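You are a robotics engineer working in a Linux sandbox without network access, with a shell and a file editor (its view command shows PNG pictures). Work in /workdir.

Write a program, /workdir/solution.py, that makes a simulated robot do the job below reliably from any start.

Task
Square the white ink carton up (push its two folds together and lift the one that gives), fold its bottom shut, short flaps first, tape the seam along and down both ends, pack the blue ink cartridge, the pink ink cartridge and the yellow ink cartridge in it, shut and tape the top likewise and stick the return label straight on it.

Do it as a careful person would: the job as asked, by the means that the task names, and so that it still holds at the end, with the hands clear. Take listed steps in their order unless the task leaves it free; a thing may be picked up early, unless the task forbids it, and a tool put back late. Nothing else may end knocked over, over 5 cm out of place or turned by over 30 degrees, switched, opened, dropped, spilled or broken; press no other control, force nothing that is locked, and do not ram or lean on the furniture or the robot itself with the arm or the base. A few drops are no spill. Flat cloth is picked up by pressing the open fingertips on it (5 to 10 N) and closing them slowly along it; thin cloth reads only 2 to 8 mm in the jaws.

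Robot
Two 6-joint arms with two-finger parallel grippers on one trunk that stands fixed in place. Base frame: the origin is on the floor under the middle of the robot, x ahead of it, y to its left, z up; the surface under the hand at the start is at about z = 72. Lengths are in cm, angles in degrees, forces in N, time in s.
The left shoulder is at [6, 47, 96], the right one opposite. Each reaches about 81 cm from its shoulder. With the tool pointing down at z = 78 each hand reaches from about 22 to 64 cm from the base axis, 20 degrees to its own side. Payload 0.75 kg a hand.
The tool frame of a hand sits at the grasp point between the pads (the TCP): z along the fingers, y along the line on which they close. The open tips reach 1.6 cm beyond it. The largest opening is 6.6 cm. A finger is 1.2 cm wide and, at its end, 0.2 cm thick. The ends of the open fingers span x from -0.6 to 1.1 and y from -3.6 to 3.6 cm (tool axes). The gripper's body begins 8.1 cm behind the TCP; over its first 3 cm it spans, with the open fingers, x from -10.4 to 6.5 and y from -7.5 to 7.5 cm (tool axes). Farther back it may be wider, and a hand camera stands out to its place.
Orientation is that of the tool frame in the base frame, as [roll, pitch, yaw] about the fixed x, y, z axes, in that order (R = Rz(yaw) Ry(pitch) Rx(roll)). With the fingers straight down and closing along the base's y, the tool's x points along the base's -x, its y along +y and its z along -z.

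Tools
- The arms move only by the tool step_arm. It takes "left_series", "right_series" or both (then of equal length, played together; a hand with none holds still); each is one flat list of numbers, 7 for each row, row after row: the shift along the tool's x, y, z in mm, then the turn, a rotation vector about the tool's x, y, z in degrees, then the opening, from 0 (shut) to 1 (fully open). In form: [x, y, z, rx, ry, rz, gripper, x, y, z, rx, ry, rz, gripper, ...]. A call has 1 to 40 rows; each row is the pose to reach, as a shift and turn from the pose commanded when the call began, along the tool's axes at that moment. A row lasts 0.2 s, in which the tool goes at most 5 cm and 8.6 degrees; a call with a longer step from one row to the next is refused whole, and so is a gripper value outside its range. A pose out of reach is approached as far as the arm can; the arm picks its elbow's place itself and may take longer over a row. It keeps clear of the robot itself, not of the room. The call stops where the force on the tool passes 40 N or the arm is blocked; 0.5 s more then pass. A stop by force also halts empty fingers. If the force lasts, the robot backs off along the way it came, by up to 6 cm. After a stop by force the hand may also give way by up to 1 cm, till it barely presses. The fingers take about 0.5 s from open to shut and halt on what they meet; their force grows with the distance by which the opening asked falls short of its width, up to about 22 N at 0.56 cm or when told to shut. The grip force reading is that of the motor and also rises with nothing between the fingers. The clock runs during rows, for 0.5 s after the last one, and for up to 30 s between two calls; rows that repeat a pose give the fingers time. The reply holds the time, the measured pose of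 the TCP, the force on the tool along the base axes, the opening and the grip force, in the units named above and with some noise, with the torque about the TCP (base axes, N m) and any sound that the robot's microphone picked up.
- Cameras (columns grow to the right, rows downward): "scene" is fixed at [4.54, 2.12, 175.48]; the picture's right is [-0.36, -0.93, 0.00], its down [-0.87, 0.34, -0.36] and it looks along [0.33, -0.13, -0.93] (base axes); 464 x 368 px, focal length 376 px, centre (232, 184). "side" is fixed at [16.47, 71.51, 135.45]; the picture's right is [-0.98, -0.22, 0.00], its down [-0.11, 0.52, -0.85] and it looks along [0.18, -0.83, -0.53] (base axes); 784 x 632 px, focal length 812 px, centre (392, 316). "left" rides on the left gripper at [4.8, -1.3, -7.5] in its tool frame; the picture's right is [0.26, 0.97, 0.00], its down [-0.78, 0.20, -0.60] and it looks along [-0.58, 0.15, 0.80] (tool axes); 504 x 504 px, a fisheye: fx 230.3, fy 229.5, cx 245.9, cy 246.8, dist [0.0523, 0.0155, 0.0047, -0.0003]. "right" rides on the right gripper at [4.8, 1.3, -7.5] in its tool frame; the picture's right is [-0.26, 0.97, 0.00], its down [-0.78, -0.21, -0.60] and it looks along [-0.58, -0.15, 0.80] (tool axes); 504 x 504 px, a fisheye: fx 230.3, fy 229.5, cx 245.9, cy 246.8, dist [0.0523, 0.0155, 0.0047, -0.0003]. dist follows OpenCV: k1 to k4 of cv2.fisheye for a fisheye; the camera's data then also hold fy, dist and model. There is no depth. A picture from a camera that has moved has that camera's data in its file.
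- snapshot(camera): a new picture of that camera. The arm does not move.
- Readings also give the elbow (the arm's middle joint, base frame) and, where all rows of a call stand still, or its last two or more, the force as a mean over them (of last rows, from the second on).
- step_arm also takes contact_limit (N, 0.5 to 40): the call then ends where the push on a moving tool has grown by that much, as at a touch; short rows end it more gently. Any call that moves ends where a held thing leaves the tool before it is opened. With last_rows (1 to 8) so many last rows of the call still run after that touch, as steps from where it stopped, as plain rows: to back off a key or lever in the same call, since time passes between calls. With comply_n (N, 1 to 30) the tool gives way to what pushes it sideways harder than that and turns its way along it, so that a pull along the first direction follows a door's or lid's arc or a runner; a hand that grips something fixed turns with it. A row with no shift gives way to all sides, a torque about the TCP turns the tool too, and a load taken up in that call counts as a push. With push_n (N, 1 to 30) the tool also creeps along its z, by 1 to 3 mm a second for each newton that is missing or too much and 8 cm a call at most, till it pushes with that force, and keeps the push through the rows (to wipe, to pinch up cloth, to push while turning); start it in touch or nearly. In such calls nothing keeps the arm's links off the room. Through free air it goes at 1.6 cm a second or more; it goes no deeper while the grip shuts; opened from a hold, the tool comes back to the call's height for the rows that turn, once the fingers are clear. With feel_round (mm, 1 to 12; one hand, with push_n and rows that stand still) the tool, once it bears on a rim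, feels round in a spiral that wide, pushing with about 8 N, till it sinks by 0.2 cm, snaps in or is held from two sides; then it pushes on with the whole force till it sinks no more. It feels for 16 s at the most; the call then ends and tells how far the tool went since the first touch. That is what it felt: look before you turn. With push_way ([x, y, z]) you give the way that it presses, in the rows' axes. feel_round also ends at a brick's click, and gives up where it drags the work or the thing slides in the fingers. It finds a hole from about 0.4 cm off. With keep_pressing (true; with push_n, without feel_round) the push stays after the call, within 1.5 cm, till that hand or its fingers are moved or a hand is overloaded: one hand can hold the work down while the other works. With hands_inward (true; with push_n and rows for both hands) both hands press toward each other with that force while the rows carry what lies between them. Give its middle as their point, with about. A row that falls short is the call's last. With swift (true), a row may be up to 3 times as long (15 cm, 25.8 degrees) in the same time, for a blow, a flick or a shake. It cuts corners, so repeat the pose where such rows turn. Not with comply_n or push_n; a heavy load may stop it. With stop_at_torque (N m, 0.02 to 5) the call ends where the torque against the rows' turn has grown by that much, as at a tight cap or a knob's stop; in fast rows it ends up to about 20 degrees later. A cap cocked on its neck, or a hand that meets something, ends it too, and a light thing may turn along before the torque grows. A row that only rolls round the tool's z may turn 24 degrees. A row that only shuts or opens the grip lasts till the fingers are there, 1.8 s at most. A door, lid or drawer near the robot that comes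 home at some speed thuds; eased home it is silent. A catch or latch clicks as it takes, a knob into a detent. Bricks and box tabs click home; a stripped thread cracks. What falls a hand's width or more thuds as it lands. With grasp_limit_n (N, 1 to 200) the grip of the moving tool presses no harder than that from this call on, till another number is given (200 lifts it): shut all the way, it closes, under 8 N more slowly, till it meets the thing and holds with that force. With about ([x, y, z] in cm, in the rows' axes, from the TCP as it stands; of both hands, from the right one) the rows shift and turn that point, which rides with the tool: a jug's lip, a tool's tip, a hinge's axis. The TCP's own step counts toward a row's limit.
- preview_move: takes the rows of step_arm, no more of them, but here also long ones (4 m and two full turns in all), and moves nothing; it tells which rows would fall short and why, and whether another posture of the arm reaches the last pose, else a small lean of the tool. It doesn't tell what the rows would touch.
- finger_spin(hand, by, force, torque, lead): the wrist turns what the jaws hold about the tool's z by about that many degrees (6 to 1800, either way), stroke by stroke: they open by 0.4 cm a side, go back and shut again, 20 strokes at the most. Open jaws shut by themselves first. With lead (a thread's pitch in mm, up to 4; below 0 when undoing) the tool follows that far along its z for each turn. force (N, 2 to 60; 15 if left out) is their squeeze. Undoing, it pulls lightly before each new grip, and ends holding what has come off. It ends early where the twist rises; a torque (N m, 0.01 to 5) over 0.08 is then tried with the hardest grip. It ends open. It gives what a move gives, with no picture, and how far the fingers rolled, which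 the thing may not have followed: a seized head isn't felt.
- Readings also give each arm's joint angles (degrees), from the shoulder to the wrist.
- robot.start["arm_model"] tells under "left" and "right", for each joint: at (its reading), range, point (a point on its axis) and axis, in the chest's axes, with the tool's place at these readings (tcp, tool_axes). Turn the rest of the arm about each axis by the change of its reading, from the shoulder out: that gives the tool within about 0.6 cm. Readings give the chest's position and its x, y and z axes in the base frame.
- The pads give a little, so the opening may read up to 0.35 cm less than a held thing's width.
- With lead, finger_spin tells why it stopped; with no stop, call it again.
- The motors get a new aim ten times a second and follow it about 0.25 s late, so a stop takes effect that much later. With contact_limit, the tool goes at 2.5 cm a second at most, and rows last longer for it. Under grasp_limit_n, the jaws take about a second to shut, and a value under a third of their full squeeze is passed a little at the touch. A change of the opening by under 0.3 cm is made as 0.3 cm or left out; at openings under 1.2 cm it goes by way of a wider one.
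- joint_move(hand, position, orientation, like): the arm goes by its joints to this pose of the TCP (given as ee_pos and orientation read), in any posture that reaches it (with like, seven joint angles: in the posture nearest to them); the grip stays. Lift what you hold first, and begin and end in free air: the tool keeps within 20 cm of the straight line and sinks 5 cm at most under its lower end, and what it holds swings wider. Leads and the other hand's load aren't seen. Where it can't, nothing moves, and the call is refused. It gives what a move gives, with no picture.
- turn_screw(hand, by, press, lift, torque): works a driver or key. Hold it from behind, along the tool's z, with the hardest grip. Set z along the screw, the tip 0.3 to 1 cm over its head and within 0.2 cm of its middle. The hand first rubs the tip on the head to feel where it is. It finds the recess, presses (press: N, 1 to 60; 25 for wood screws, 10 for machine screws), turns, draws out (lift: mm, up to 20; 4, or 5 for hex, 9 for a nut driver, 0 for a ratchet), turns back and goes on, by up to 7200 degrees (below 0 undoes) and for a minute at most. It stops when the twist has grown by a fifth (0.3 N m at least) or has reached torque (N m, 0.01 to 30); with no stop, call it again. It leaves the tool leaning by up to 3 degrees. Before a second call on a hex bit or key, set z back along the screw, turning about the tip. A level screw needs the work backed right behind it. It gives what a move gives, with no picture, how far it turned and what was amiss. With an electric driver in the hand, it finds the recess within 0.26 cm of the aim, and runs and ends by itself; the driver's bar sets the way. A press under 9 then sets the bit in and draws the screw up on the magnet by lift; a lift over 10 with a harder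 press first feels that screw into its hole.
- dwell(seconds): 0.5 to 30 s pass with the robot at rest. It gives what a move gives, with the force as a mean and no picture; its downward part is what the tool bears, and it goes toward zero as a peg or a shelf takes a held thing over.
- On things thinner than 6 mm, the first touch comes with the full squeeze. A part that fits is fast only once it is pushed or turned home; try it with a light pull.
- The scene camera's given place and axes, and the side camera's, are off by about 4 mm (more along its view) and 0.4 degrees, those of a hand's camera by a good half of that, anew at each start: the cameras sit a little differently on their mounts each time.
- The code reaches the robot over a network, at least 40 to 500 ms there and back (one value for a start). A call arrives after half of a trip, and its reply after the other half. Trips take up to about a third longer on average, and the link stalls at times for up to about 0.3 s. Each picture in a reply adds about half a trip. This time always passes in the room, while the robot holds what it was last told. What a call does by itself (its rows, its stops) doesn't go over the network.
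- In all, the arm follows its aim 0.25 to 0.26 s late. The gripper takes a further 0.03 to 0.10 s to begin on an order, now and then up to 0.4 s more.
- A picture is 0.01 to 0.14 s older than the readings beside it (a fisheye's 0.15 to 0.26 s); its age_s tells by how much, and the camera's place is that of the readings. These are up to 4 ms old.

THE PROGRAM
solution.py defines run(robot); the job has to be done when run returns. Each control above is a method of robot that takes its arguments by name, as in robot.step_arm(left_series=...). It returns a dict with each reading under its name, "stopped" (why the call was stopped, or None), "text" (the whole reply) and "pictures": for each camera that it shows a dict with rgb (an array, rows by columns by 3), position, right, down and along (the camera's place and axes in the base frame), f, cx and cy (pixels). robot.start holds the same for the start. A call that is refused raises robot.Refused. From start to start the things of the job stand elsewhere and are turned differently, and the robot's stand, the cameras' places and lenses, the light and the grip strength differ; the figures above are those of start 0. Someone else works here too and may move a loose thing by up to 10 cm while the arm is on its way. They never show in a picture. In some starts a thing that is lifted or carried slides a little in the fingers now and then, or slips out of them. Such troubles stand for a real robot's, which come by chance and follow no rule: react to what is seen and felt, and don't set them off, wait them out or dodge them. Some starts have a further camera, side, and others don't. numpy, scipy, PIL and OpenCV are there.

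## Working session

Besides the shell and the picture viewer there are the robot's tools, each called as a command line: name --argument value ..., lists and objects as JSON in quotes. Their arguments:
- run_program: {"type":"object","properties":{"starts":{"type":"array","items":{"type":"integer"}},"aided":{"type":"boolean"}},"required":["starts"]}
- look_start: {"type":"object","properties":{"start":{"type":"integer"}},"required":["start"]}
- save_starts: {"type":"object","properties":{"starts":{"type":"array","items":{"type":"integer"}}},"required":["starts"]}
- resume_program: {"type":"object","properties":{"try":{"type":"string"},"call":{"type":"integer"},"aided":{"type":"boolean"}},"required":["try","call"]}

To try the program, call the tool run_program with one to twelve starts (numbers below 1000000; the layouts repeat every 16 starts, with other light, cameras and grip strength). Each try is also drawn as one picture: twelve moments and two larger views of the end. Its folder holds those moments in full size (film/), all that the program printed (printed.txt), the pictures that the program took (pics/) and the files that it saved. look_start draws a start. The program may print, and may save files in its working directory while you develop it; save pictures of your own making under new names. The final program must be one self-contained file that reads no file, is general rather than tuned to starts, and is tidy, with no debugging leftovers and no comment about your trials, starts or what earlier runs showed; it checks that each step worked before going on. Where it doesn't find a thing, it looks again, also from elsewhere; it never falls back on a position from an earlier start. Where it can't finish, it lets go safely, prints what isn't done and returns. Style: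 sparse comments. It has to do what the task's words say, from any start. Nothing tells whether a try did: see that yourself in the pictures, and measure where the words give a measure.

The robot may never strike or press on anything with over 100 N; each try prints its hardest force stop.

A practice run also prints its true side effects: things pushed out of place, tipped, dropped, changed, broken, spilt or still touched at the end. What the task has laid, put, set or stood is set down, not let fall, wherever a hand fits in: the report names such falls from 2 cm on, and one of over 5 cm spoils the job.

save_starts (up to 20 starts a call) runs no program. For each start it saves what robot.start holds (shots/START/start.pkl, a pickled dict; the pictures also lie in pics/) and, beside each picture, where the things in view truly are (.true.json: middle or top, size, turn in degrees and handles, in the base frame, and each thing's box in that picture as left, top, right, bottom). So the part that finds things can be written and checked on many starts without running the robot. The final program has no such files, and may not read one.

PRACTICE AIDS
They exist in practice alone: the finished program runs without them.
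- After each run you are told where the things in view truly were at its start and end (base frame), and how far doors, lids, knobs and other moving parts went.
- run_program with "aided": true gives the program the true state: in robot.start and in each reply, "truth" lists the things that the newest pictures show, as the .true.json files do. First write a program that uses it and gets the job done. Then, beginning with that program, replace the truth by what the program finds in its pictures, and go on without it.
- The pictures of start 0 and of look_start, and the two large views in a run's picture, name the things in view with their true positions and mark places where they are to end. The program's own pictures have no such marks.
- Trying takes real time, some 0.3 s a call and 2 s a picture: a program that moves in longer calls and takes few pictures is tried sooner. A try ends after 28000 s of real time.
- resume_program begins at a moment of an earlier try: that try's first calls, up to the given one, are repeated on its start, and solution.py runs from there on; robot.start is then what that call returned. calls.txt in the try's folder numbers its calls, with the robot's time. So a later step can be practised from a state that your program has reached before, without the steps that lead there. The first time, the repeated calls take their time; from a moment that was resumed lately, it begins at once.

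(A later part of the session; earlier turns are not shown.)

```bash
cd /workdir; cat dev/lib.py dev/rig.py
```

```text
import math
import re

import cv2
import numpy as np
from scipy.optimize import least_squares
from scipy.spatial.transform import Rotation

HANDS = ('left', 'right')
X, Y, Z = np.eye(3)
TABLE = 72.
TIP = np.array([0.35, 0, 1.6])


def unit(v):
    v = np.asarray(v, float)
    return v / np.linalg.norm(v)


def from_rotvec(v):
    return cv2.Rodrigues(np.radians(np.asarray(v, float)))[0]


def rot(axis, degrees):
    return from_rotvec(unit(axis) * degrees)


def rotvec(R):
    return Rotation.from_matrix(R).as_rotvec(degrees=True)


def pose(p=(0, 0, 0), R=np.eye(3)):
    T = np.eye(4)
    T[:3, :3], T[:3, 3] = R, p
    return T


def nudge(x):
    return pose(x[:3], from_rotvec(x[3:6]))


def inverse(T):
    return pose(-T[:3, :3].T @ T[:3, 3], T[:3, :3].T)


def apply(T, points):
    return np.asarray(points, float) @ T[:3, :3].T + T[:3, 3]


def shifted(T, d):
    return pose(T[:3, 3] + d, T[:3, :3])


def aim(z, x):
    """Tool axes with the fingers along z and the tool's x as near to x as can be."""
    z = unit(z)
    x = unit(np.asarray(x, float) - z * np.dot(x, z))
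    return np.column_stack([x, np.cross(z, x), z])


def blend(A, B, s):
    turn = rotvec(A[:3, :3].T @ B[:3, :3])
    return pose(A[:3, 3] + s * (B[:3, 3] - A[:3, 3]), A[:3, :3] @ from_rotvec(s * turn))


def gap(A, B):
    cos = ((A[:3, :3] * B[:3, :3]).sum() - 1) / 2
    return np.linalg.norm(A[:3, 3] - B[:3, 3]), math.degrees(math.acos(min(1, max(-1, cos))))


def wrap(degrees, period=360):
    return (degrees + period / 2) % period - period / 2


UPPER, FORE, HAND, CRANK = 30.59, 30.0, 19.97, 11.23
LIMITS = np.array([[-175, 175], [-104, 70], [2, 178], [-175, 175], [-105, 126], [-175, 175]], float)
TOOL_AT_ZERO = np.array([[0, 0, 1], [0, 1, 0], [-1, 0, 0]], float)
SHOULDER = {'left': np.array([6., 47, 96]), 'right': np.array([6., -47, 96])}
MIRROR = {'left': np.array([-1, 1, 1, -1, 1, -1]), 'right': np.ones(6)}


def chain(hand, q):
    """The tool's pose, and each joint's point and axis."""
    R0 = rot(Z, q[0])
    s = SHOULDER[hand]
    elbow = s + R0 @ rot(Y, q[1] + CRANK) @ Z * UPPER
    R2 = R0 @ rot(Y, q[1] + q[2] - 90)
    wrist = elbow + R2 @ X * FORE
    R3 = R2 @ rot(X, q[3])
    R5 = R3 @ rot(Y, q[4]) @ rot(X, q[5])
    points = np.array([s, s, elbow, wrist, wrist, wrist])
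    axes = np.array([Z, R0 @ Y, R0 @ Y, R2 @ X, R3 @ Y, R5 @ X])
    return pose(wrist + R5 @ X * HAND, R5 @ TOOL_AT_ZERO), points, axes


def postures(hand, T):
    """Joint angles for poses, with the wrist bent either way, and the reach to spare in cm."""
    w = T[..., :3, 3] - HAND * T[..., :3, 2] - SHOULDER[hand]
    waist, d = np.arctan2(w[..., 1], w[..., 0]), np.linalg.norm(w, axis=-1)
    rise, spare = np.arcsin(w[..., 2] / d), UPPER + FORE - d
    corner = lambda a, b: np.arccos(np.clip((a * a + d * d - b * b) / (2 * a * d), -1, 1))
    shoulder = math.pi / 2 - rise - corner(UPPER, FORE) - math.radians(CRANK)
    slope = corner(FORE, UPPER) - rise
    fore = Rotation.from_euler('ZY', np.column_stack([waist.ravel(), slope.ravel()])).as_matrix()
    M = fore.reshape(*d.shape, 3, 3).swapaxes(-1, -2) @ T[..., :3, :3] @ TOOL_AT_ZERO.T
    q = np.degrees(np.stack([waist, shoulder, slope + math.pi / 2 - shoulder, np.arctan2(M[..., 1, 0], -M[..., 2, 0]),
                             np.arccos(np.clip(M[..., 0, 0], -1, 1)), np.arctan2(M[..., 0, 1], M[..., 0, 2])], -1))
    return np.stack([q, wrap(q * [1, 1, 1, 1, -1, 1] + [0, 0, 0, 180, 0, 180])]), spare


def solve_joints(hand, T, near):
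    return min(near + wrap(postures(hand, T)[0] - near), key=lambda q: np.abs(q - near).sum())


class Camera:
    def __init__(self, picture):
        self.rgb = picture.get('rgb')
        axes = np.column_stack([picture['right'], picture['down'], picture['along']])
        self.T = pose(picture['position'], Rotation.from_matrix(axes).as_matrix())
        self.focal = np.array([picture['f'], picture.get('fy', picture['f'])])
        self.centre = np.array([picture['cx'], picture['cy']])
        self.dist = np.array(picture['dist']) if picture.get('model') == 'fisheye' else None

    def bent(self, angle):
        return angle * (1 + sum(k * angle**(2 * i + 2) for i, k in enumerate(self.dist)))

    def project(self, points):
        p = apply(inverse(self.T), points)
        if self.dist is None:
            return p[..., :2] / p[..., 2:] * self.focal + self.centre
        r = np.maximum(np.linalg.norm(p[..., :2], axis=-1, keepdims=True), 1e-9)
        return p[..., :2] / r * self.bent(np.arctan2(r, p[..., 2:])) * self.focal + self.centre

    def rays(self, pixels):
        u = (np.asarray(pixels, float) - self.centre) / self.focal
        r = np.maximum(np.linalg.norm(u, axis=-1, keepdims=True), 1e-9)
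        if self.dist is None:
            angle = np.arctan(r)
        else:
            table = np.linspace(0, 1.7, 400)
            angle = np.interp(r, self.bent(table), table)
        return np.concatenate([u / r * np.sin(angle), np.cos(angle)], -1) @ self.T[:3, :3].T

    def on_plane(self, pixels, point, normal=Z):
        d = self.rays(pixels)
        o = self.T[:3, 3]
        return o + d * (np.dot(np.asarray(point) - o, normal) / (d @ normal))[..., None]

    def sample(self, points, image=None):
        uv = self.project(points).astype(np.float32)
        return cv2.remap(self.rgb if image is None else image, uv[..., 0], uv[..., 1], cv2.INTER_LINEAR)


SOFTNESS = np.array([0.33, 0.29, 0.16, 0.8, 0.5, 3])


def toward(azimuth, tilt, roll=0):
    """Fingers leaning from straight down toward an azimuth; at roll 0 the housing is on top."""
    return rot(Z, azimuth) @ rot(Y, -tilt) @ np.diag([-1., 1, -1]) @ rot(Z, roll)


def tip_pose(p, R, point=TIP):
    return pose(np.asarray(p, float) - R @ point, R)


def strain(hand, paths, near):
    """How badly an arm follows each of some paths of poses, and the joint angles to begin with."""
    Q, spare = postures(hand, paths)
    cost = (overrun(Q, 8) + 0.1 * overrun(Q, 30)).sum(-1).max(-1) / 3 + np.maximum(0, 25 - np.abs(Q[..., 4])).max(-1) / 15
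    cost += (3 * np.maximum(0, 1.5 - spare) + 0.1 * np.maximum(0, 5 - spare)).max(-1)
    cost += 20 * (np.abs(np.diff(Q, axis=-2)) > 150).any((-1, -2)) + np.abs(Q[..., 0, :] - near).sum(-1) / 1000
    side = cost.argmin(0)
    return cost.min(0), np.where(side[..., None], Q[1, ..., 0, :], Q[0, ..., 0, :])


def best_joints(hand, path, near):
    """Joint angles for the first of some poses, in the posture that serves them all."""
    path = path if isinstance(path, list) else [path]
    return strain(hand, np.array([blend(A, B, s) for A, B in zip(path, path[1:]) for s in (0, 0.25, 0.5, 0.75)] + path[-1:]), near)[1]


def choose(arm, paths, boxes, opening=0, dislike=0, margin=1.5, skin=None):
    """Which of some paths of poses suits the arm best and leaves the hand most room, and what that one costs."""
    paths = np.asarray(paths)
    cost = strain(arm.hand, paths, arm.aim)[0] + dislike
    skin = hull(opening, 4) if skin is None else skin
    best, least = 0, math.inf
    for batch in np.array_split(np.argsort(cost), math.ceil(len(cost) / 40)):
        if cost[batch[0]] >= least:
            break
        points = skin @ paths[batch, :, :3, :3].swapaxes(-1, -2) + paths[batch, :, None, :3, 3]
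        room = np.min([clearance(points, box) for box in boxes], 0).min(-1)
        total = cost[batch] + np.maximum(0, margin - room) + 3 * np.maximum(0, 0.4 - room)
        if total.min() < least:
            best, least = batch[total.argmin()], total.min()
    return best, least


def overrun(q, margin=0):
    return np.maximum(0, np.maximum(LIMITS[:, 0] + margin - q, q - LIMITS[:, 1] + margin))


class Arm:
    def __init__(self, hand):
        self.hand = hand
        self.offset, self.bias = np.zeros(6), np.zeros(6)
        self.mount = np.eye(4)
        self.grip = 1.
        self.point, self.push = TIP, np.zeros(3)
        self.load_at, self.load = TIP, 0.
        self.cargo = np.zeros((0, 3))

    def read(self, reply):
        get = lambda key: reply[f'{self.hand}_{key}']
        self.reading = pose(get('ee_pos'), Rotation.from_euler('xyz', get('orientation'), degrees=True).as_matrix())
        self.angles = np.delete(get('joint angles'), 2) * MIRROR[self.hand]
        self.opening, self.force = get('opening'), np.array(get('force'))

    def restart(self):
        self.sent, self.aim, self.push = self.reading.copy(), self.q, np.zeros(3)

    @property
    def q(self):
        return self.angles + self.offset

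    @property
    def at(self):
        return chain(self.hand, self.q)[0] @ inverse(chain(self.hand, self.angles)[0]) @ self.reading

    @property
    def goal(self):
        return chain(self.hand, self.aim)[0]

    @property
    def tip(self):
        return apply(self.at, TIP)

    @property
    def lag(self):
        return apply(self.goal, TIP) - self.tip

    def command(self, q, sense, push):
        """The pose to ask for, so that the joints get to q against friction, droop, load and push."""
        T, points, axes = chain(self.hand, q)
        moments = np.cross(apply(T, self.point) - points, push) + np.cross(apply(T, self.load_at) - points, self.load * Z)
        give = SOFTNESS * (moments * axes).sum(1) / 100
        lever = np.linalg.norm((apply(T, [0, 0, -8]) - SHOULDER[self.hand])[:2]) / 30
        friction = np.array([0.15, 0.15 + 0.55 * lever, 0.39, 0.18, 0.25, 0.18])
        droop = np.array([-0.1, 0.85 - 0.8 * lever, -0.1, 0, 0, 0])
        return chain(self.hand, q - self.offset + self.bias + droop + give + sense * friction)[0]


class Rig:
    def __init__(self, robot):
        self.robot = robot
        self.arms = {hand: Arm(hand) for hand in HANDS}
        self.left, self.right = self.arms.values()
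        self.scene_fix = np.eye(4)
        self.boxes = {}
        self.read(robot.start)
        for arm in self.arms.values():
            arm.restart()

    def read(self, reply):
        self.reply = reply
        for arm in self.arms.values():
            arm.read(reply)
        return reply

    def plan(self, goals, speed, turn):
        """Joint rows through lists of goals: poses are reached in a line, joint angles by the joints."""
        rows = [{hand: self.arms[hand].aim for hand in goals}]
        for k in range(max(map(len, goals.values()))):
            first = rows[-1]
            ends = {hand: path[min(k, len(path) - 1)] for hand, path in goals.items()}
            starts = {hand: chain(hand, q)[0] for hand, q in first.items()}
            done, stride = 0., 1.
            while done < 1 - 1e-9:
                stride = min(stride * 1.5, 1 - done)
                for _ in range(12):
                    row, load = {}, 0
                    for hand, end in ends.items():
                        last, s = rows[-1][hand], done + stride
                        if end.ndim == 1:
                            row[hand] = first[hand] + s * (end - first[hand])
                        else:
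                            row[hand] = solve_joints(hand, blend(starts[hand], end, s), last)
                        shift, angle = gap(chain(hand, last)[0], chain(hand, row[hand])[0])
                        load = max(load, shift / speed, angle / turn, np.abs(row[hand] - last).max() / 13)
                    if load <= 1:
                        break
                    stride *= max(0.3, 0.97 / load)
                done += stride
                rows.append(row)
        return rows

    def go(self, speed=2.5, turn=6., hold=2, grip=None, ease=False, push=None, options=None, **goals):
        """Moves one hand or both; tells whether all of the way was gone. With ease the jaws move in step with it."""
        rows = self.plan({hand: g if isinstance(g, list) else [g] for hand, g in goals.items()}, speed, turn)
        arms, moving = [self.arms[hand] for hand in goals], len(rows) - 1
        changes = [np.asarray((push or {}).get(arm.hand, arm.push), float) - arm.push for arm in arms]
        ramp = max(1, math.ceil(np.linalg.norm(changes, axis=1).max() / 4))
        rows += [rows[-1]] * (max(0, ramp - moving) + max(1, 2 * hold))
        senses = np.zeros((len(arms), 6))
        steps = [[(arm.sent, arm.aim, arm.push, arm.grip) for arm in arms]]
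        for k, (last, row) in enumerate(zip(rows, rows[1:]), 1):
            senses = np.clip(senses + [(row[hand] - last[hand]) / 0.12 for hand in goals], -1, 1) * (k < len(rows) - 1)
            before, step = steps[-1], []
            for arm, sense, change in zip(arms, senses, changes):
                force = arm.push + change * min(1, k / ramp)
                opening = np.interp(k if ease else moving, [0, moving], [arm.grip, (grip or {}).get(arm.hand, arm.grip)])
                step.append((arm.command(row[arm.hand], sense, force), row[arm.hand], force, opening))
            parts = math.ceil(np.max([np.divide(gap(a[0], b[0]), [4.8, 8.4]) for a, b in zip(before, step)]))
            steps += [[(blend(a[0], b[0], i / parts), *b[1:]) for a, b in zip(before, step)] for i in range(1, parts)] + [step]
        return all(self.play(arms, steps[i:i + 40], options or {}) for i in range(1, len(steps), 40))

    def play(self, arms, steps, options):
        series = {}
        for arm, column in zip(arms, zip(*steps)):
            moves = [(inverse(arm.sent) @ T, opening) for T, _, _, opening in column]
            series[arm.hand + '_series'] = [round(float(v), 4) for D, opening in moves for v in (*D[:3, 3] * 10, *rotvec(D[:3, :3]), opening)]
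        reply = self.read(self.robot.step_arm(**series, **options))
        short = re.search(r'out of reach.*?row (\d+)', reply['text'])
        for arm, reached in zip(arms, steps[int(short[1]) - 1 if short else -1]):
            arm.sent, arm.aim, arm.push, arm.grip = reached
            if reply['stopped']:
                arm.restart()
            elif np.abs(arm.q - arm.aim).max() > 25:
                arm.aim = solve_joints(arm.hand, arm.goal, arm.q)
        return not (reply['stopped'] or short)

    def swing(self, grip=None, speed=3.5, **goals):
        """Goes by the joints, round what is in the way, to joint angles, a pose or the first of some poses."""
        ends = {hand: g if np.shape(g) == (6,) else best_joints(hand, g, self.arms[hand].aim) for hand, g in goals.items()}
        paths = {}
        for hand, end in ends.items():
            other = self.arms[HANDS[hand == 'left']]
            boxes = [*FURNITURE, *self.boxes.values()]
            for q in (other.aim, ends.get(other.hand, other.aim)):
                boxes += [(chain(other.hand, q)[0] @ frame, half) for frame, half in HAND_BOXES]
            paths[hand] = route(self.arms[hand], end, boxes)
        if max(map(len, paths.values())) == 1:
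            return self.go(grip=grip, speed=speed, turn=7.5, **paths)
        return self.go(grip=grip, speed=speed, turn=7.5, **{hand: path if len(path) > 1 else list(np.linspace(self.arms[hand].aim, path[0], 4)[1:])
                                                            for hand, path in paths.items()})

    def jaws(self, wait=3, options=None, **openings):
        return self.go(hold=wait, grip=openings, options=options, **{hand: self.arms[hand].aim for hand in openings})

    def learn(self, *hands):
        """In free air: takes what the joints still lack as their bias."""
        for hand in hands:
            arm = self.arms[hand]
            lack = arm.aim - arm.q
            arm.bias += lack
            arm.aim = arm.q.copy()

    def picture(self, camera):
        return self.placed(camera, self.robot.snapshot(camera=camera)['pictures'][camera])

    def placed(self, name, picture):
        camera = Camera(picture)
        camera.name = name
        if name in HANDS:
            arm = self.arms[name]
            camera.angles = arm.angles
            camera.in_hand = inverse(chain(name, arm.angles)[0]) @ camera.T
            camera.T = chain(name, arm.q)[0] @ arm.mount @ camera.in_hand
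        else:
            camera.T = camera.T @ self.scene_fix
        return camera


def hull(opening, spared=0):
    """Points on the surface of a hand, in its tool frame, save for so many cm of the fingertips."""
    points = [[0.35 + edge * (0.55 + 0.32 * back), side * (3.3 * opening + 0.2 + 0.38 * back), 1.6 - back]
              for back in np.arange(spared, 7.5, 1.2) for edge in (-1, 0, 1) for side in (-1, 1)]
    return np.vstack([points, *[box_points(box, 2.2) for box in HAND_PARTS]])


def clearance(points, box):
    frame, half = box
    outside = np.abs(apply(inverse(frame), points)) - half
    return (np.linalg.norm(np.maximum(outside, 0), axis=-1) + np.minimum(outside.max(-1), 0)).min(-1)


def span(low, high, frame=np.eye(4)):
    low, high = np.asarray(low, float), np.asarray(high, float)
    return frame @ pose((low + high) / 2), (high - low) / 2


def box_points(box, step=4):
    frame, half = box
    grid = np.meshgrid(*[np.linspace(-h, h, 1 + math.ceil(2 * h / step)) for h in half])
    points = np.stack(grid, -1).reshape(-1, 3)
    return apply(frame, points[(np.abs(points) > half - 1e-6).any(1)])


FURNITURE = [span([-35, -70, 76.5], [15, 70, 83.5]), span([0, -150, 0], [150, 150, TABLE])]
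HAND_PARTS = [span([-2.7, -7.6, -10.2], [2, 7.6, -7.4]), span([-11, -2.2, -13.5], [-4, 2.2, -9]), span([4.3, -2.2, -10], [6.5, 2.2, -7]),
              span([-2, -2, -22], [2, 2, -12])]
HAND_BOXES = [span([-2, -4, -7], [2.5, 4, 1.6]), span([-11, -7.5, -14], [6.5, 7.5, -7]), span([-3, -3, -25], [3, 3, -14])]


def bodies(hand, Q, points):
    """Where points of a hand, and its forearm, are at many sets of joint angles."""
    Q = np.atleast_2d(Q)
    turned = lambda axes, *angles: Rotation.from_euler(axes, np.column_stack(angles), degrees=True).as_matrix()
    elbow = SHOULDER[hand] + turned('ZY', Q[:, 0], Q[:, 1] + CRANK)[..., 2] * UPPER
    fore = turned('ZY', Q[:, 0], Q[:, 1] + Q[:, 2] - 90)
    tool = fore @ turned('XYX', *Q[:, 3:].T) @ TOOL_AT_ZERO
    tcp = elbow + fore[..., 0] * FORE + tool[..., 2] * HAND
    sleeve = np.array([[x, y, z] for x in (12, 18, 24, 30) for y in (-2.5, 2.5) for z in (-2.5, 2.5)])
    return np.concatenate([points @ tool.transpose(0, 2, 1) + tcp[:, None], sleeve @ fore.transpose(0, 2, 1) + elbow[:, None]], 1)


def route(arm, end, boxes, margin=2.5):
    """Joint angles by way of which an arm gets to others with the most room."""
    start, points = arm.aim, np.vstack([hull(arm.grip)[::2], arm.cargo])
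    room = lambda P: np.array([clearance(P, box) for box in boxes])
    rims = bodies(arm.hand, [start, end], points)
    at_rims = room(rims)

    def lack(path):
        Q = np.vstack([np.linspace(a, b, 2 + int(np.abs(b - a).max() / 5)) for a, b in zip([start, *path], path)])
        P = bodies(arm.hand, Q, points)
        away = np.linalg.norm(P[:, None] - rims, axis=-1).max(-1)
        needed = np.minimum(margin, (at_rims[:, None] - 0.3 + 0.1 * away).min(-1))
        return (needed - room(P)).max()

    random = np.random.default_rng(0)
    best, least = [end], lack([end])
    for reach in (8, 16, 28, 45):
        vias = start + (end - start) * random.uniform([0, 0.5], [0.5, 1], (50, 2))[..., None]
        vias += reach * (random.normal(size=(50, 2, 6)) * [0.5, 0.4, 0.5, 0.3, 0.6, 0.3] + [0, -0.8, 0, 0, 0, 0])
        paths = [[*np.clip(via, LIMITS[:, 0] + 8, LIMITS[:, 1] - 8), end] for via in vias]
        for path in sorted(paths, key=lambda path: np.abs(np.diff([start, *path], axis=0)).max(1).sum()):
            if least <= 0:
                return best
            if (found := lack(path)) < least:
                best, least = path, found
    print('  !! no route', arm.hand, least)
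    return best
```

```bash
cd /workdir; cat dev/calib.py dev/dbg.py; for f in e12 e13 e19 e20 e25 e27 e15; do echo "#### $f"; cat dev/$f.py; done
```

```text
PARKED = {'left': np.array([12., -30, 112, 0, 85, 0]), 'right': np.array([-12., -30, 112, 0, 85, 0])}
SURVEY = [(-7, -15, 128, 0, 55, -100), (0, -5, 125, 45, 55, -90), (15, 5, 118, 55, 50, -20), (28, 2, 118, 30, 35, 40),
          (36, 22, 71, 0, 92, 115), (42, 8, 100, 0, 55, 10), (48, 4, 118, -50, 50, 70), (22, -15, 128, -35, 60, 125)]
GRAIN_SCALE = 6
GRAIN_GRID = np.dstack(np.meshgrid(np.arange(16, 92, 1 / GRAIN_SCALE), np.arange(-76, 76, 1 / GRAIN_SCALE), TABLE, indexing='ij'))
FINGER_CORNERS = np.array([[0.9, -3.3, 1.6], [0.9, 3.3, 1.6]])


def blur(image, sigma):
    return cv2.GaussianBlur(image, (0, 0), sigma)


def is_wood(rgb):
    hue, saturation, value = cv2.split(cv2.cvtColor(rgb, cv2.COLOR_RGB2HSV))
    return (hue > 11) & (hue < 33) & (saturation > 75) & (value > 50)


def grain(camera):
    """The table's grain as seen from straight above, and where it is seen."""
    image = camera.sample(GRAIN_GRID)
    mask = cv2.morphologyEx(is_wood(image).astype(np.uint8), cv2.MORPH_CLOSE, np.ones((3, 3)))
    mask = cv2.erode(mask, np.ones((7, 7))).astype(np.float32)
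    rays = camera.T[:3, 3] - GRAIN_GRID
    mask *= rays[..., 2] / (rays**2).sum(2) * camera.focal[0] > 2
    smooth = lambda a, sigma: blur(a * mask, sigma) / (blur(mask, sigma) + 1e-3)
    shade = np.log(image[..., :2].astype(np.float32).sum(2) + 20)
    bands = smooth(shade, 1) - smooth(shade, 6)
    return bands / np.sqrt(smooth(bands**2, 12) + 1e-5) * mask, mask


def match_grain(view, chart, half, search):
    """Places in a view, the same places in the chart, and weights that are low along the grain."""
    found = []
    padded = np.pad(chart[0], search)
    for i in range(half, view[0].shape[0] - half, 20):
        for j in range(half, view[0].shape[1] - half, 20):
            patch = np.s_[i - half:i + half + 1, j - half:j + half + 1]
            if view[1][patch].mean() < 0.6 or chart[1][patch].mean() < 0.5:
                continue
            region = padded[i - half:i + half + 1 + 2 * search, j - half:j + half + 1 + 2 * search]
            scores = cv2.matchTemplate(region, view[0][patch], cv2.TM_CCORR_NORMED)
            _, top, _, (v, u) = cv2.minMaxLoc(scores)
            if top < 0.35 or min(u, v) == 0 or max(u, v) == 2 * search:
                continue
            n = scores[u - 1:u + 2, v - 1:v + 2]
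            cross = (n[0, 0] + n[2, 2] - n[0, 2] - n[2, 0]) / 4
            curvature = -np.array([[n[0, 1] + n[2, 1] - 2 * top, cross], [cross, n[1, 0] + n[1, 2] - 2 * top]])
            sharp, axes = np.linalg.eigh(curvature)
            if sharp[0] > 1e-6:
                d = np.linalg.solve(curvature, [(n[2, 1] - n[0, 1]) / 2, (n[1, 2] - n[1, 0]) / 2]).clip(-1, 1)
                d = np.append(d + [u - search, v - search], 0) / GRAIN_SCALE
                found.append((GRAIN_GRID[i, j], GRAIN_GRID[i, j] + d, (axes * (sharp / sharp[1])**0.75) @ axes.T * top))
    return [np.array(column) for column in zip(*found)]


def finger_corners(views):
    """The pixels of the open fingers' corners: they are what stays dark in all views."""
    bright = np.max([view.rgb.max(2) for view in views], 0).astype(np.float32)
    found = []
    for corner in FINGER_CORNERS:
        u, v = views[0].project(apply(views[0].T @ inverse(views[0].in_hand), corner)).round().astype(int)
        window = cv2.resize(bright[v - 25:v + 25, u - 25:u + 25], None, fx=4, fy=4)
        rows, columns = np.nonzero(window < np.percentile(window, [8, 60]).mean())
        k = np.argmax(-np.sign(corner[1]) * columns - 1.5 * rows)
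        found.append((np.array([columns[k], rows[k]]) + 0.5) / 4 - 0.5 + [u - 25, v - 25])
    return np.array(found)


def fit_arms(scene, views):
    """Joint offsets, camera mounts and the scene camera's error that make all views of the grain agree."""
    scale = np.r_[[0.4] * 6, np.tile(np.r_[[1] * 3, [3] * 3, [0.25] * 6], 2)]
    corners = {hand: finger_corners([view for view in views if view.name == hand]) for hand in HANDS}
    given = scene.T

    def place(u):
        x = u * scale
        arms = {hand: (p[:6], nudge(p[6:])) for hand, p in zip(HANDS, x[6:].reshape(2, 12))}
        scene.T = given @ nudge(x)
        for view in views:
            view.tool = chain(view.name, view.angles + arms[view.name][0])[0]
            view.T = view.tool @ arms[view.name][1] @ view.in_hand
        return arms

    def residuals(u):
        place(u)
        errors = [np.einsum('nij,nj->ni', weights, (view.on_plane(seen, Z * TABLE) - scene.on_plane(charted, Z * TABLE))[:, :2]).ravel() / spread
                  for view, seen, charted, weights in pairs]
        for hand in HANDS:
            view = next(view for view in views if view.name == hand)
            errors += [(view.project(apply(view.tool, FINGER_CORNERS)) - corners[hand]).ravel() / 3] * 12
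        return np.concatenate(errors + [u / 2] * 4)

    u = np.zeros(len(scale))
    for half, search, spread in ((30, 40, 1.), (30, 18, 0.4), (22, 7, 0.25), (20, 3, 0.2)):
        chart, pairs = grain(scene), []
        for view in views:
            found = match_grain(grain(view), chart, half, search)
            if found:
                pairs.append((view, view.project(found[0]), scene.project(found[1]), found[2]))
        u = least_squares(residuals, u, loss='cauchy', max_nfev=15).x
        arms = place(u)
    counts = {hand: sum(len(p[1]) for p in pairs if p[0].name == hand) for hand in HANDS}
    good = min(counts.values()) > 100 and np.median(np.abs(residuals(u))) * spread < 0.05
    print(counts, np.median(np.abs(residuals(u))) * spread, (u * scale)[:6], '\n', (u * scale)[6:].reshape(2, 12))
    place(u)
    return good, arms, inverse(given) @ scene.T


def calibrate(rig):
    rig.go(**PARKED, grip={'left': 1, 'right': 1}, speed=4, hold=1)
    scene, views = rig.picture('scene'), []
    for angles in SURVEY:
        rig.go(**{hand: angles * MIRROR[hand] for hand in HANDS}, speed=4, hold=1)
        views += [rig.picture(hand) for hand in HANDS]
    good, arms, rig.scene_fix = fit_arms(scene, views)
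    for hand, arm in rig.arms.items():
        arm.offset, arm.mount = arms[hand]
        arm.aim = arm.aim + arm.offset
    return good


import pickle, builtins, os
np.set_printoptions(precision=2, suppress=True, linewidth=200)
_out = open('out.txt', 'w')
def print(*a, **k):
    builtins.print(*a, **k, file=_out, flush=True)
_Rig = Rig
class Rig(_Rig):
    calls = -1
    ignore = ()
    def read(self, r):
        self.calls += 1
        with open('replies.txt', 'a') as f: f.write('#%d\n' % self.calls + r['text'] + '\n\n')
        extra = [l[:170] for l in r['text'].split('\n') if l and not re.match(r'(left|right)_|chest|stops so far|time_s|(left|right) joints allow|picture', l)]
        if extra and self.calls: print('  !!', self.calls, extra)
        return super().read(r)
    def plan(self, goals, speed, turn):
        rows = super().plan(goals, speed, turn)
        for h in goals:
            Q = np.array([r[h] for r in rows])
            if overrun(Q).any(): print('  !! limits', h, Q.min(0), Q.max(0))
            P = np.array([apply(chain(h, q)[0], hull(self.arms[h].grip)) for q in Q])
            boxes = {'platform': (pose([-10, 0, 80]), np.array([25, 70, 3.5]))}
            for t in self.reply.get('truth') or []:
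                if t['name'].endswith('cartridge') or t['name'] == 'label feeder':
                    boxes[t['name']] = (pose(t['centre'], rot(Z, t['yaw'])), np.array(t['size']) / 2)
            for n, b in boxes.items():
                c = clearance(P, b)
                if c.min() < 0.3 and n not in self.ignore: print('  !! near', h, n, '%.1f' % c.min())
        return rows
    def snap(self, cam, tag):
        r = self.robot.snapshot(camera=cam)
        p = r['pictures'][cam]
        self.calls += 1
        pickle.dump(dict(cam=self.placed(cam, p).__dict__, pic=p, at={h: a.at for h, a in self.arms.items()}, q={h: a.q for h, a in self.arms.items()}, truth=r.get('truth')), open(f'{tag}_{cam}.pkl', 'wb'))
        cv2.imwrite(f'{tag}_{cam}.png', p['rgb'][..., ::-1])
        return r
    def picture(self, cam):
        return self.placed(cam, self.snap(cam, 'p%03d' % (self.calls + 1))['pictures'][cam])
    def save(self, tag, **extra):
        pickle.dump(dict(calls=self.calls, scene_fix=self.scene_fix, arms={h: dict(a.__dict__) for h, a in self.arms.items()}, **extra), open(f'ck_{tag}.pkl', 'wb'))
        print('checkpoint', tag, 'call', self.calls)
    def load(self, path, call=None):
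        d = pickle.load(open('/workdir/runs/' + path, 'rb'))
        for h, a in self.arms.items():
            for k in set(d['arms'][h]) - {'reading', 'angles', 'opening', 'force'}: setattr(a, k, d['arms'][h][k])
        self.calls, self.scene_fix = d['calls'], d['scene_fix']
        if call:
            self.calls = call
            for a in self.arms.values(): a.restart()
        return d
SHORT = {'left wall': 'LW', 'right wall': 'RW', 'back wall': 'BW', 'left bottom flap': 'lb', 'right bottom flap': 'rb', 'front bottom flap': 'fb', 'back bottom flap': 'bb', 'left top flap': 'lt', 'right top flap': 'rt', 'front top flap': 'ft', 'back top flap': 'bt'}
def state(r):
    s = ''
    for t in sorted(r.get('truth') or [], key=lambda t: t['name']):
        n = t['name'].replace('white ink carton', '').strip()
        if n in SHORT and round(t['now']) and n not in ('back wall', 'right wall'): s += ' %s=%d' % (SHORT[n], round(t['now']))
        elif n == '': s += ' C=%s/%d/%d' % (t['centre'], t['yaw'], t['tilt'])
    return s
def rep(rig, tag, cam=None, hands=HANDS, frame=np.eye(4)):
    r = rig.reply
    for c in (cam or '').split(): r = rig.snap(c, tag)
    f = lambda v, n=1: ','.join('%.*f' % (n, x) for x in v)
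    print(tag, *['%s %s lag %s F %s |' % (h[0], f(apply(inverse(frame), rig.arms[h].tip)), f(rig.arms[h].lag @ frame[:3, :3]), f(rig.arms[h].force, 0)) for h in hands], state(r))
def thing(r, name):
    for t in r['truth']:
        if t['name'] == name: return t
def flat_frame(r):
    t = thing(r, 'white ink carton inside')
    R = rot(Z, t['yaw'] + 90)
    return pose(np.array([*t['top'][:2], 72]) + R @ X * 4.5, R)
def gun_state(rig, r):
    t = thing(r, 'blue tape gun')
    if t: print('   gun', t['centre'], t['yaw'], t['tilt'], 'in tool', apply(inverse(rig.right.at), [t['centre'], t.get('handles', [t['centre']])[0]]).ravel())
def gunpose(p, psi, lam):
    t = rot(Z, psi) @ X
    l = math.radians(lam)
    u = -(math.cos(l) * Z + math.sin(l) * t); v = -(math.cos(l) * t - math.sin(l) * Z)
    return pose(p, np.column_stack([u, v, np.cross(u, v)]))
CAM = {'right': pose([4.8, 1.3, -7.5], Rotation.from_matrix(np.column_stack([[-0.26, 0.97, 0.00], [-0.78, -0.21, -0.60], [-0.58, -0.15, 0.80]])).as_matrix()),
       'left': pose([4.8, -1.3, -7.5], Rotation.from_matrix(np.column_stack([[0.26, 0.97, 0.00], [-0.78, 0.20, -0.60], [-0.58, 0.15, 0.80]])).as_matrix())}
def look_pose(hand, eye, at, up=Z, lift=22):
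    eye = np.asarray(eye, float)
    along = unit(np.asarray(at, float) - eye)
    down = unit(-np.asarray(up, float) + along * np.dot(up, along))
    return pose(eye, np.column_stack([np.cross(down, along), down, along]) @ rot(X, -lift)) @ inverse(CAM[hand])

def carton(r):
    """Frame with origin mid-carton, x along F (as truth), from wall pivots."""
    return {t['name'].replace('white ink carton', '').strip(): t for t in r['truth'] if 'carton' in t['name']}

def true_boxes(rig, r):
    rig.boxes['leaflet'] = span([64, -26, 72], [85, 18, 98])
    for t in r['truth']:
        if t['name'].endswith('cartridge') or t['name'] in ('label feeder', 'blue tape gun'):
            rig.boxes[t['name']] = (pose(t['centre'], rot(Z, t['yaw'])), np.array(t['size']) / 2)
def box_frame(r, z=89.55):
    c = carton(r)
    t = c['']
    R = rot(Z, t['yaw'] + 180)
    th = math.radians(c['left wall']['now']) if 'left wall' in c else math.pi / 2
    return pose(np.array([*t['centre'][:2], z]) + R @ [-7.5 * math.cos(th), -7.5 * math.sin(th), 0], R)
ORI = [(a, t, r) for a in range(-180, 180, 15) for t in (0, 10, 20, 30, 45, 60, 75) for r in range(-180, 180, 30) if t or r == 0]
RS = np.array([tip_pose([0, 0, 0], toward(*o)) for o in ORI])
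def fixed(arm, tips, boxes, spared=1.2, dislike=0):
    paths = np.array([pose(p) for p in tips]) @ RS[:, None]
    k, cost = choose(arm, paths, boxes, skin=hull(0, spared), dislike=dislike)
    print(arm.hand, 'orientation', ORI[k], round(cost, 2))
    return RS[k]
#### e12
def run(robot):
    rig = Rig(robot)
    rig.load('018_start11/ck_cal.pkl')
    C = flat_frame(rig.snap('scene', 's'))
    RL, RR = toward(-90, 28, -90), toward(90, 31, 90)
    PL = lambda y, z: C @ tip_pose([-3.9, y, z], RL)
    PR = lambda y, z: C @ tip_pose([-4.1, y, z], RR)
    R = lambda t, c=None: rep(rig, t, c, frame=C)
    rig.swing(left=PL(12.5, 12), right=PR(-27.3, 12), grip={'left': 0, 'right': 0})
    rig.go(left=PL(12.5, 2), right=PR(-27.3, 2), speed=1.5)
    rig.learn(*HANDS)
    rig.go(left=PL(12.5, 0), right=PR(-27.3, .3), speed=.6)
    R('a0', 'left right')
    rig.go(left=PL(11.4, 0), right=PR(-26.2, .3), speed=.4)
    R('a1')
    for d in (.4, .8, 1.2, 1.6, 2, 2.5, 3):
        rig.go(left=PL(11.4 - min(d, 1) * .6, -.1), right=PR(-26.2 + d, .3 + d * .8), speed=.4)
        R('d%.1f' % d)
    R('a3', 'left right side')
    rig.save('sq')
#### e13
def run(robot):
    rig = Rig(robot)
    rig.load('023_start11/ck_a60.pkl')
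    C = pose([47.8, 0, 72])
    PL = lambda y, z, t=28: C @ tip_pose([-2.3, y, z], toward(-90, t, -90))
    PR = lambda y, z, t=31: C @ tip_pose([-2.4, y, z], toward(90, t, 90))
    def R(t, c=None):
        rep(rig, t, c, frame=C)
    arc = lambda a, r=15: PR(-10 - r * math.cos(math.radians(a)), .2 + r * math.sin(math.radians(a)))
    rig.go(left=PL(12.3, .1, 42), turn=3)
    R('tilt', 'scene')
    for a, r in ((70, 13.5), (80, 13.5), (88, 13.5)):
        ok = rig.go(right=arc(a, r), speed=.8)
        R('a%d' % a, 'scene')
        if not ok: break
    rig.save('a90')
    R('a3', 'side')
    for a in (75, 60, 50, 40, 30, 20):
        rig.go(right=arc(a, 14), speed=.8)
        R('b%d' % a, 'scene')
    rig.go(right=arc(20, 18), speed=.8)
    R('free', 'scene')
    rig.read(robot.dwell(seconds=10))
    R('free10', 'side')
#### e19
def standing(r):
    c = carton(r)
    t = c['']
    th = c['left wall']['now']
    F = pose([*t['centre'][:2], 72], rot(Z, t['yaw'] + 90))
    side = 15 * np.array([math.sin(math.radians(th)), -math.cos(math.radians(th)), 0])
    return apply(F, [11 * Y, -11 * Y + side]), th
def run(robot):
    rig = Rig(robot)
    rig.load('033_start11/ck_a90.pkl', 83)
    def R(t, c='scene'):
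        rep(rig, t, c)
    rig.go(left=shifted(rig.left.goal, [0, -5, 16]), right=shifted(rig.right.goal, [0, -3, 14]), speed=1.5)
    G = toward(10, 90, -90)
    true_boxes(rig, rig.snap('scene', 's0'))
    rig.boxes['carton'] = span([37, -24, 72], [62.5, 13, 81.5])
    P = lambda p, up, yaw=0: pose(p, rot(Z, yaw) @ rot(Y, up) @ G)
    T = P([38.3, -5.6, 80.5], 22)
    path = [shifted(T, -T[:3, 2] * 6), T, P([39.5, -5.6, 97], 22), P([42, -5.6, 101], 55), P([44, -4, 99], 90, -20)]
    rig.swing(right=path, left=PARKED['left'], grip={'right': .8})
    rig.learn('right')
    rig.go(right=T, speed=1)
    rig.go(right=P([39.0, -5.6, 86], 22), speed=.6, grip={'right': .3})
    rig.go(right=P([39.0, -5.6, 90], 22), speed=.6, grip={'right': 0})
    R('shut', 'side')
    print(rig.right.opening)
    rig.go(right=path[2:], speed=1.5, turn=4)
    R('hang', 'side')
    print(rig.right.q)
    rig.go(right=P([44, -4, 96], 90, -20), speed=.6)
    R('down', 'side')
    rig.jaws(right=.5)
    rig.go(right=shifted(rig.right.goal, -rig.right.goal[:3, 2] * 7))
    R('stood', 'side')
    rig.save('stood')
    (a, b), th = standing(rig.snap('scene', 's'))
    print(a, b, th)
    rig.boxes['carton'] = span([-8, -17, 0], [8, 17, 25.5], pose((a + b) / 2, rot(Z, -10)))
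    mid, az = (a + b) / 2, math.degrees(math.atan2(*(a - b)[1::-1]))
    def hands(theta, back, mid, az, z=84):
        s, c = math.sin(math.radians(theta)), math.cos(math.radians(theta))
        half = math.hypot(22 + 15 * c, 15 * s) / 2
        aF = math.degrees(math.atan2(15 * s, 22 + 15 * c))
        out = {}
        for h, way in (('right', az), ('left', az + 180)):
            corner = mid - rot(Z, way) @ X * half
            bis = way + (theta / 2 - aF)
            depth = 1.65 / math.tan(math.radians(theta / 2))
            out[h] = tip_pose(corner + rot(Z, bis) @ X * (depth - back) + Z * (z - 72), toward(bis, 65))
        return out
    rig.swing(**hands(th, 8, mid, az, 92), grip={'left': .5, 'right': .5})
    rig.go(**hands(th, 7, mid, az))
    rig.learn(*HANDS)
    R('pre', 'scene')
    for th2 in (th, 70, 90, 110, 125, 135):
        rig.go(**hands(th2, 0, mid, az), speed=.8)
        R('t%d' % th2, 'scene')
    for th2 in (110, 95, 80):
        rig.go(**hands(th2, 0, mid, az), speed=.8)
        R('b%d' % th2, 'scene')
    rig.go(**hands(80, 4, mid, az))
    R('free', 'side')
    rig.save('square')
#### e20
def run(robot):
    rig = Rig(robot)
    rig.load('037_start11/ck_square.pkl')
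    r = rig.snap('scene', 's0')
    true_boxes(rig, r)
    C = box_frame(r); print(C)
    def R(t, c='scene'):
        rep(rig, t, c, frame=C)
    rig.boxes['carton'] = span([-11.5, -8, -18], [11.5, 8, 8], C)
    side = {'left': 1, 'right': -1}
    arc = lambda h, a, r=4.7: apply(C, [side[h] * (10.85 - r * math.sin(math.radians(a))), 0, r * math.cos(math.radians(a))])
    boxes = [span([-11, 7.1, -10], [11, 7.5, 7.6], C), span([-11, -7.5, -10], [11, -7.1, 7.6], C), span([-11, -7.5, -10], [-10.7, 7.5, 0], C), span([10.7, -7.5, -10], [11, 7.5, 0], C)]
    G = {h: fixed(rig.arms[h], [arc(h, a) for a in (-40, 0, 45, 90, 132)], boxes + [span([-side[h] * 6 - 6, -20, -10], [-side[h] * 6 + 6, 20, 30], C)]) for h in HANDS}
    P = lambda a, r=4.7, up=0: {h: pose(arc(h, a, r) + Z * up) @ G[h] for h in HANDS}
    rig.swing(**{h: [P(-45, 7)[h], P(0)[h], P(132)[h]] for h in HANDS}, grip={'left': 0, 'right': 0})
    rig.learn(*HANDS)
    R('pre', 'side')
    for a in (0, 30, 60, 90):
        rig.go(**P(a), speed=1.2)
        R('a%d' % a)
    rig.go(**P(60, 7), speed=1.2); R('back')
    for a in (90, 110, 132):
        rig.go(**P(a), speed=1.2)
        R('a%d' % a, 'scene side' if a == 132 else 'scene')
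    rig.go(**P(90, up=9), speed=1.5); R('up', 'side')
    rig.read(robot.dwell(seconds=10)); R('later')
    rig.save('short')
#### e25
def run(robot):
    rig = Rig(robot)
    rig.load('042_start11/ck_short.pkl')
    r = rig.snap('scene', 's0')
    true_boxes(rig, r)
    C = box_frame(r, 89.35)
    def R(t, c='scene'):
        rep(rig, t, c, frame=C)
    rig.boxes['carton'] = span([-11.5, -8, -18], [11.5, 8, 8], C)
    W = {'left': C, 'right': C @ pose(R=rot(Z, 180))}
    boxes = [span([-11, 7.1, -10], [11, 7.5, 7.9], C), span([-11, -7.5, -10], [11, -7.1, 7.9], C)]
    options = [(yaw + flip, tilt, y) for yaw in (-20, -10, 0, 10, 20) for flip in (90, -90) for tilt in (0, 8, 16) for y in (-2, -1, 0, 1, 2)]
    P = lambda h, o, x, z: W[h] @ tip_pose([x, o[2], z], toward(o[0], o[1]))
    O = {}
    for h in HANDS:
        k, cost = choose(rig.arms[h], [[P(h, o, *p) for p in ((8.8, 6), (8.8, -2.6), (10.6, -2.6))] for o in options], boxes, 1, dislike=[abs(abs(o[0]) - 90) / 100 + abs(o[2]) / 20 for o in options])
        O[h] = options[k]; print(h, O[h], cost)
    at = lambda x, z: {h: P(h, O[h], x, z) for h in HANDS}
    rig.swing(**at(8.8, 10), grip={'left': 1, 'right': 1})
    rig.learn(*HANDS)
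    rig.go(**at(8.8, -2.7), speed=1.2, push={h: -4 * Z for h in HANDS})
    R('in')
    rig.go(**at(10.5, -2.7), speed=.3, grip={'left': .26, 'right': .26}, ease=True)
    R('closed', 'scene side'); print(rig.left.opening, rig.right.opening)
    rig.read(robot.dwell(seconds=6))
    rig.go(**at(10.3, 0), speed=.8, grip={'left': .4, 'right': .4}, push={h: 0 * Z for h in HANDS})
    rig.go(**at(10.3, 10))
    R('up')
    C = box_frame(rig.snap('scene', 's1'), 89.75)
    side = {'left': 1, 'right': -1}
    arc = lambda h, a, r=5: apply(C, [0, side[h] * (7.35 - r * math.sin(math.radians(a)) + .3 * math.cos(math.radians(a))), r * math.cos(math.radians(a)) + .2 * math.sin(math.radians(a))])
    G = {h: fixed(rig.arms[h], [arc(h, a) for a in (-40, 0, 45, 90)], [span([-11, -7.5, -18], [11, 7.5, 0], C), span([-30, -side[h] * 20 - 20, -10], [30, -side[h] * 20 + 20, 30], C)], spared=2.4) for h in HANDS}
    P = lambda a, r=5, up=0: {h: pose(arc(h, a, r) + Z * up) @ G[h] for h in HANDS}
    rig.swing(**{h: [P(-45, 7)[h], P(0)[h], P(90)[h]] for h in HANDS}, grip={'left': 0, 'right': 0})
    rig.learn(*HANDS)
    for a in (-10, 15, 30, 45, 60, 75, 90, 97):
        rig.go(**P(a), speed=1)
        R('a%d' % a, 'scene')
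        if np.linalg.norm(rig.right.lag) > 3.5: return
    rig.read(robot.dwell(seconds=6))
    rig.go(**{h: [P(60, 5.5)[h], P(30, 7)[h], P(20, 13)[h]] for h in HANDS}, speed=1.5); R('up', 'side')
    rig.save('long')
#### e27
def run(robot):
    rig = Rig(robot)
    rig.load('044_start11/ck_long.pkl')
    r = rig.snap('scene', 's0')
    true_boxes(rig, r)
    C = box_frame(r, 89.9)
    D = pose([38, -5, 89.9], rot(Z, 142))
    def R(t, c='scene'):
        rep(rig, t, c, frame=C)
    rig.boxes['carton'] = span([-11.5, -8, -18], [11.5, 8, 5], C)
    W = {'left': np.eye(4), 'right': pose(R=rot(Z, 180))}
    hands = lambda C, out: {h: C @ W[h] @ tip_pose([11.5 + out, 0, -2.5], toward(180, 35)) for h in HANDS}
    way = [hands(blend(C, D, s), -.7) for s in np.linspace(0, 1, 9)]
    for h in HANDS: print(strain(h, np.array([w[h] for w in way]), rig.arms[h].aim))
    rig.swing(**{h: [hands(C, 3)[h]] + [w[h] for w in way] for h in HANDS}, grip={'left': 1, 'right': 1})
    rig.learn(*HANDS)
    rig.go(**way[0], speed=.8)
    R('clamp')
    rig.go(**{h: [w[h] for w in way] for h in HANDS}, speed=1.2, turn=3)
    R('carried')
    rig.go(**hands(D, 3))
    C = box_frame(rig.snap('scene', 's1'), 89.9); print(C)
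    rig.boxes['carton'] = span([-11.5, -8, -18], [11.5, 8, 5], C)
    G = pose([65.15, -52.9, 74.9], rot(Z, -2))
    T = G @ pose([-18.6, 3.4, -.9], rot(Z, -9) @ np.diag([1., -1, -1]))
    print(postures('right', T))
    rig.swing(right=shifted(T, Z * 12), left=PARKED['left'], grip={'right': .7})
    rig.go(right=shifted(T, Z * 4)); rig.learn('right')
    rig.go(right=T, speed=1)
    rig.jaws(right=0, wait=3)
    rig.go(right=shifted(T, Z * 22), speed=1)
    print(rig.right.opening, rig.right.q, rig.right.lag)
    gun_state(rig, rig.snap('scene', 'g')); rig.snap('side', 'g'); rig.snap('right', 'g')
    rig.save('gun', C=C)
#### e15
def run(robot):
    rig = Rig(robot)
    rig.load('018_start0/ck_cal.pkl')
    G = pose([55.15, -52.9, 74.9], rot(Z, -2))
    HOLD = pose([-18.4, 3.4, -.9], np.diag([-1., 1, -1]))
    T = G @ HOLD
    def R(t, c='scene'):
        for k in c.split(): r = rig.snap(k, t)
        print(t, rig.right.tip, 'lag', rig.right.lag, rig.right.force, rig.right.opening, rig.reply['right_grip_force'], rig.reply['right_ft_torque'])
        gun_state(rig, r)
    rig.swing(right=shifted(T, Z * 12), grip={'right': .7})
    rig.go(right=shifted(T, Z * 4)); rig.learn('right')
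    rig.go(right=T, speed=1)
    R('at', 'right scene')
    rig.jaws(right=0, wait=5)
    R('grip')
    for z in (2, 4, 7, 10, 14, 18, 22):
        rig.go(right=shifted(T, Z * z + X * z * z / 50), speed=.8)
        R('up%d' % z)
    R('up', 'right side scene')
    rig.read(robot.dwell(seconds=5))
    R('dwell')
    rig.save('gun')
```

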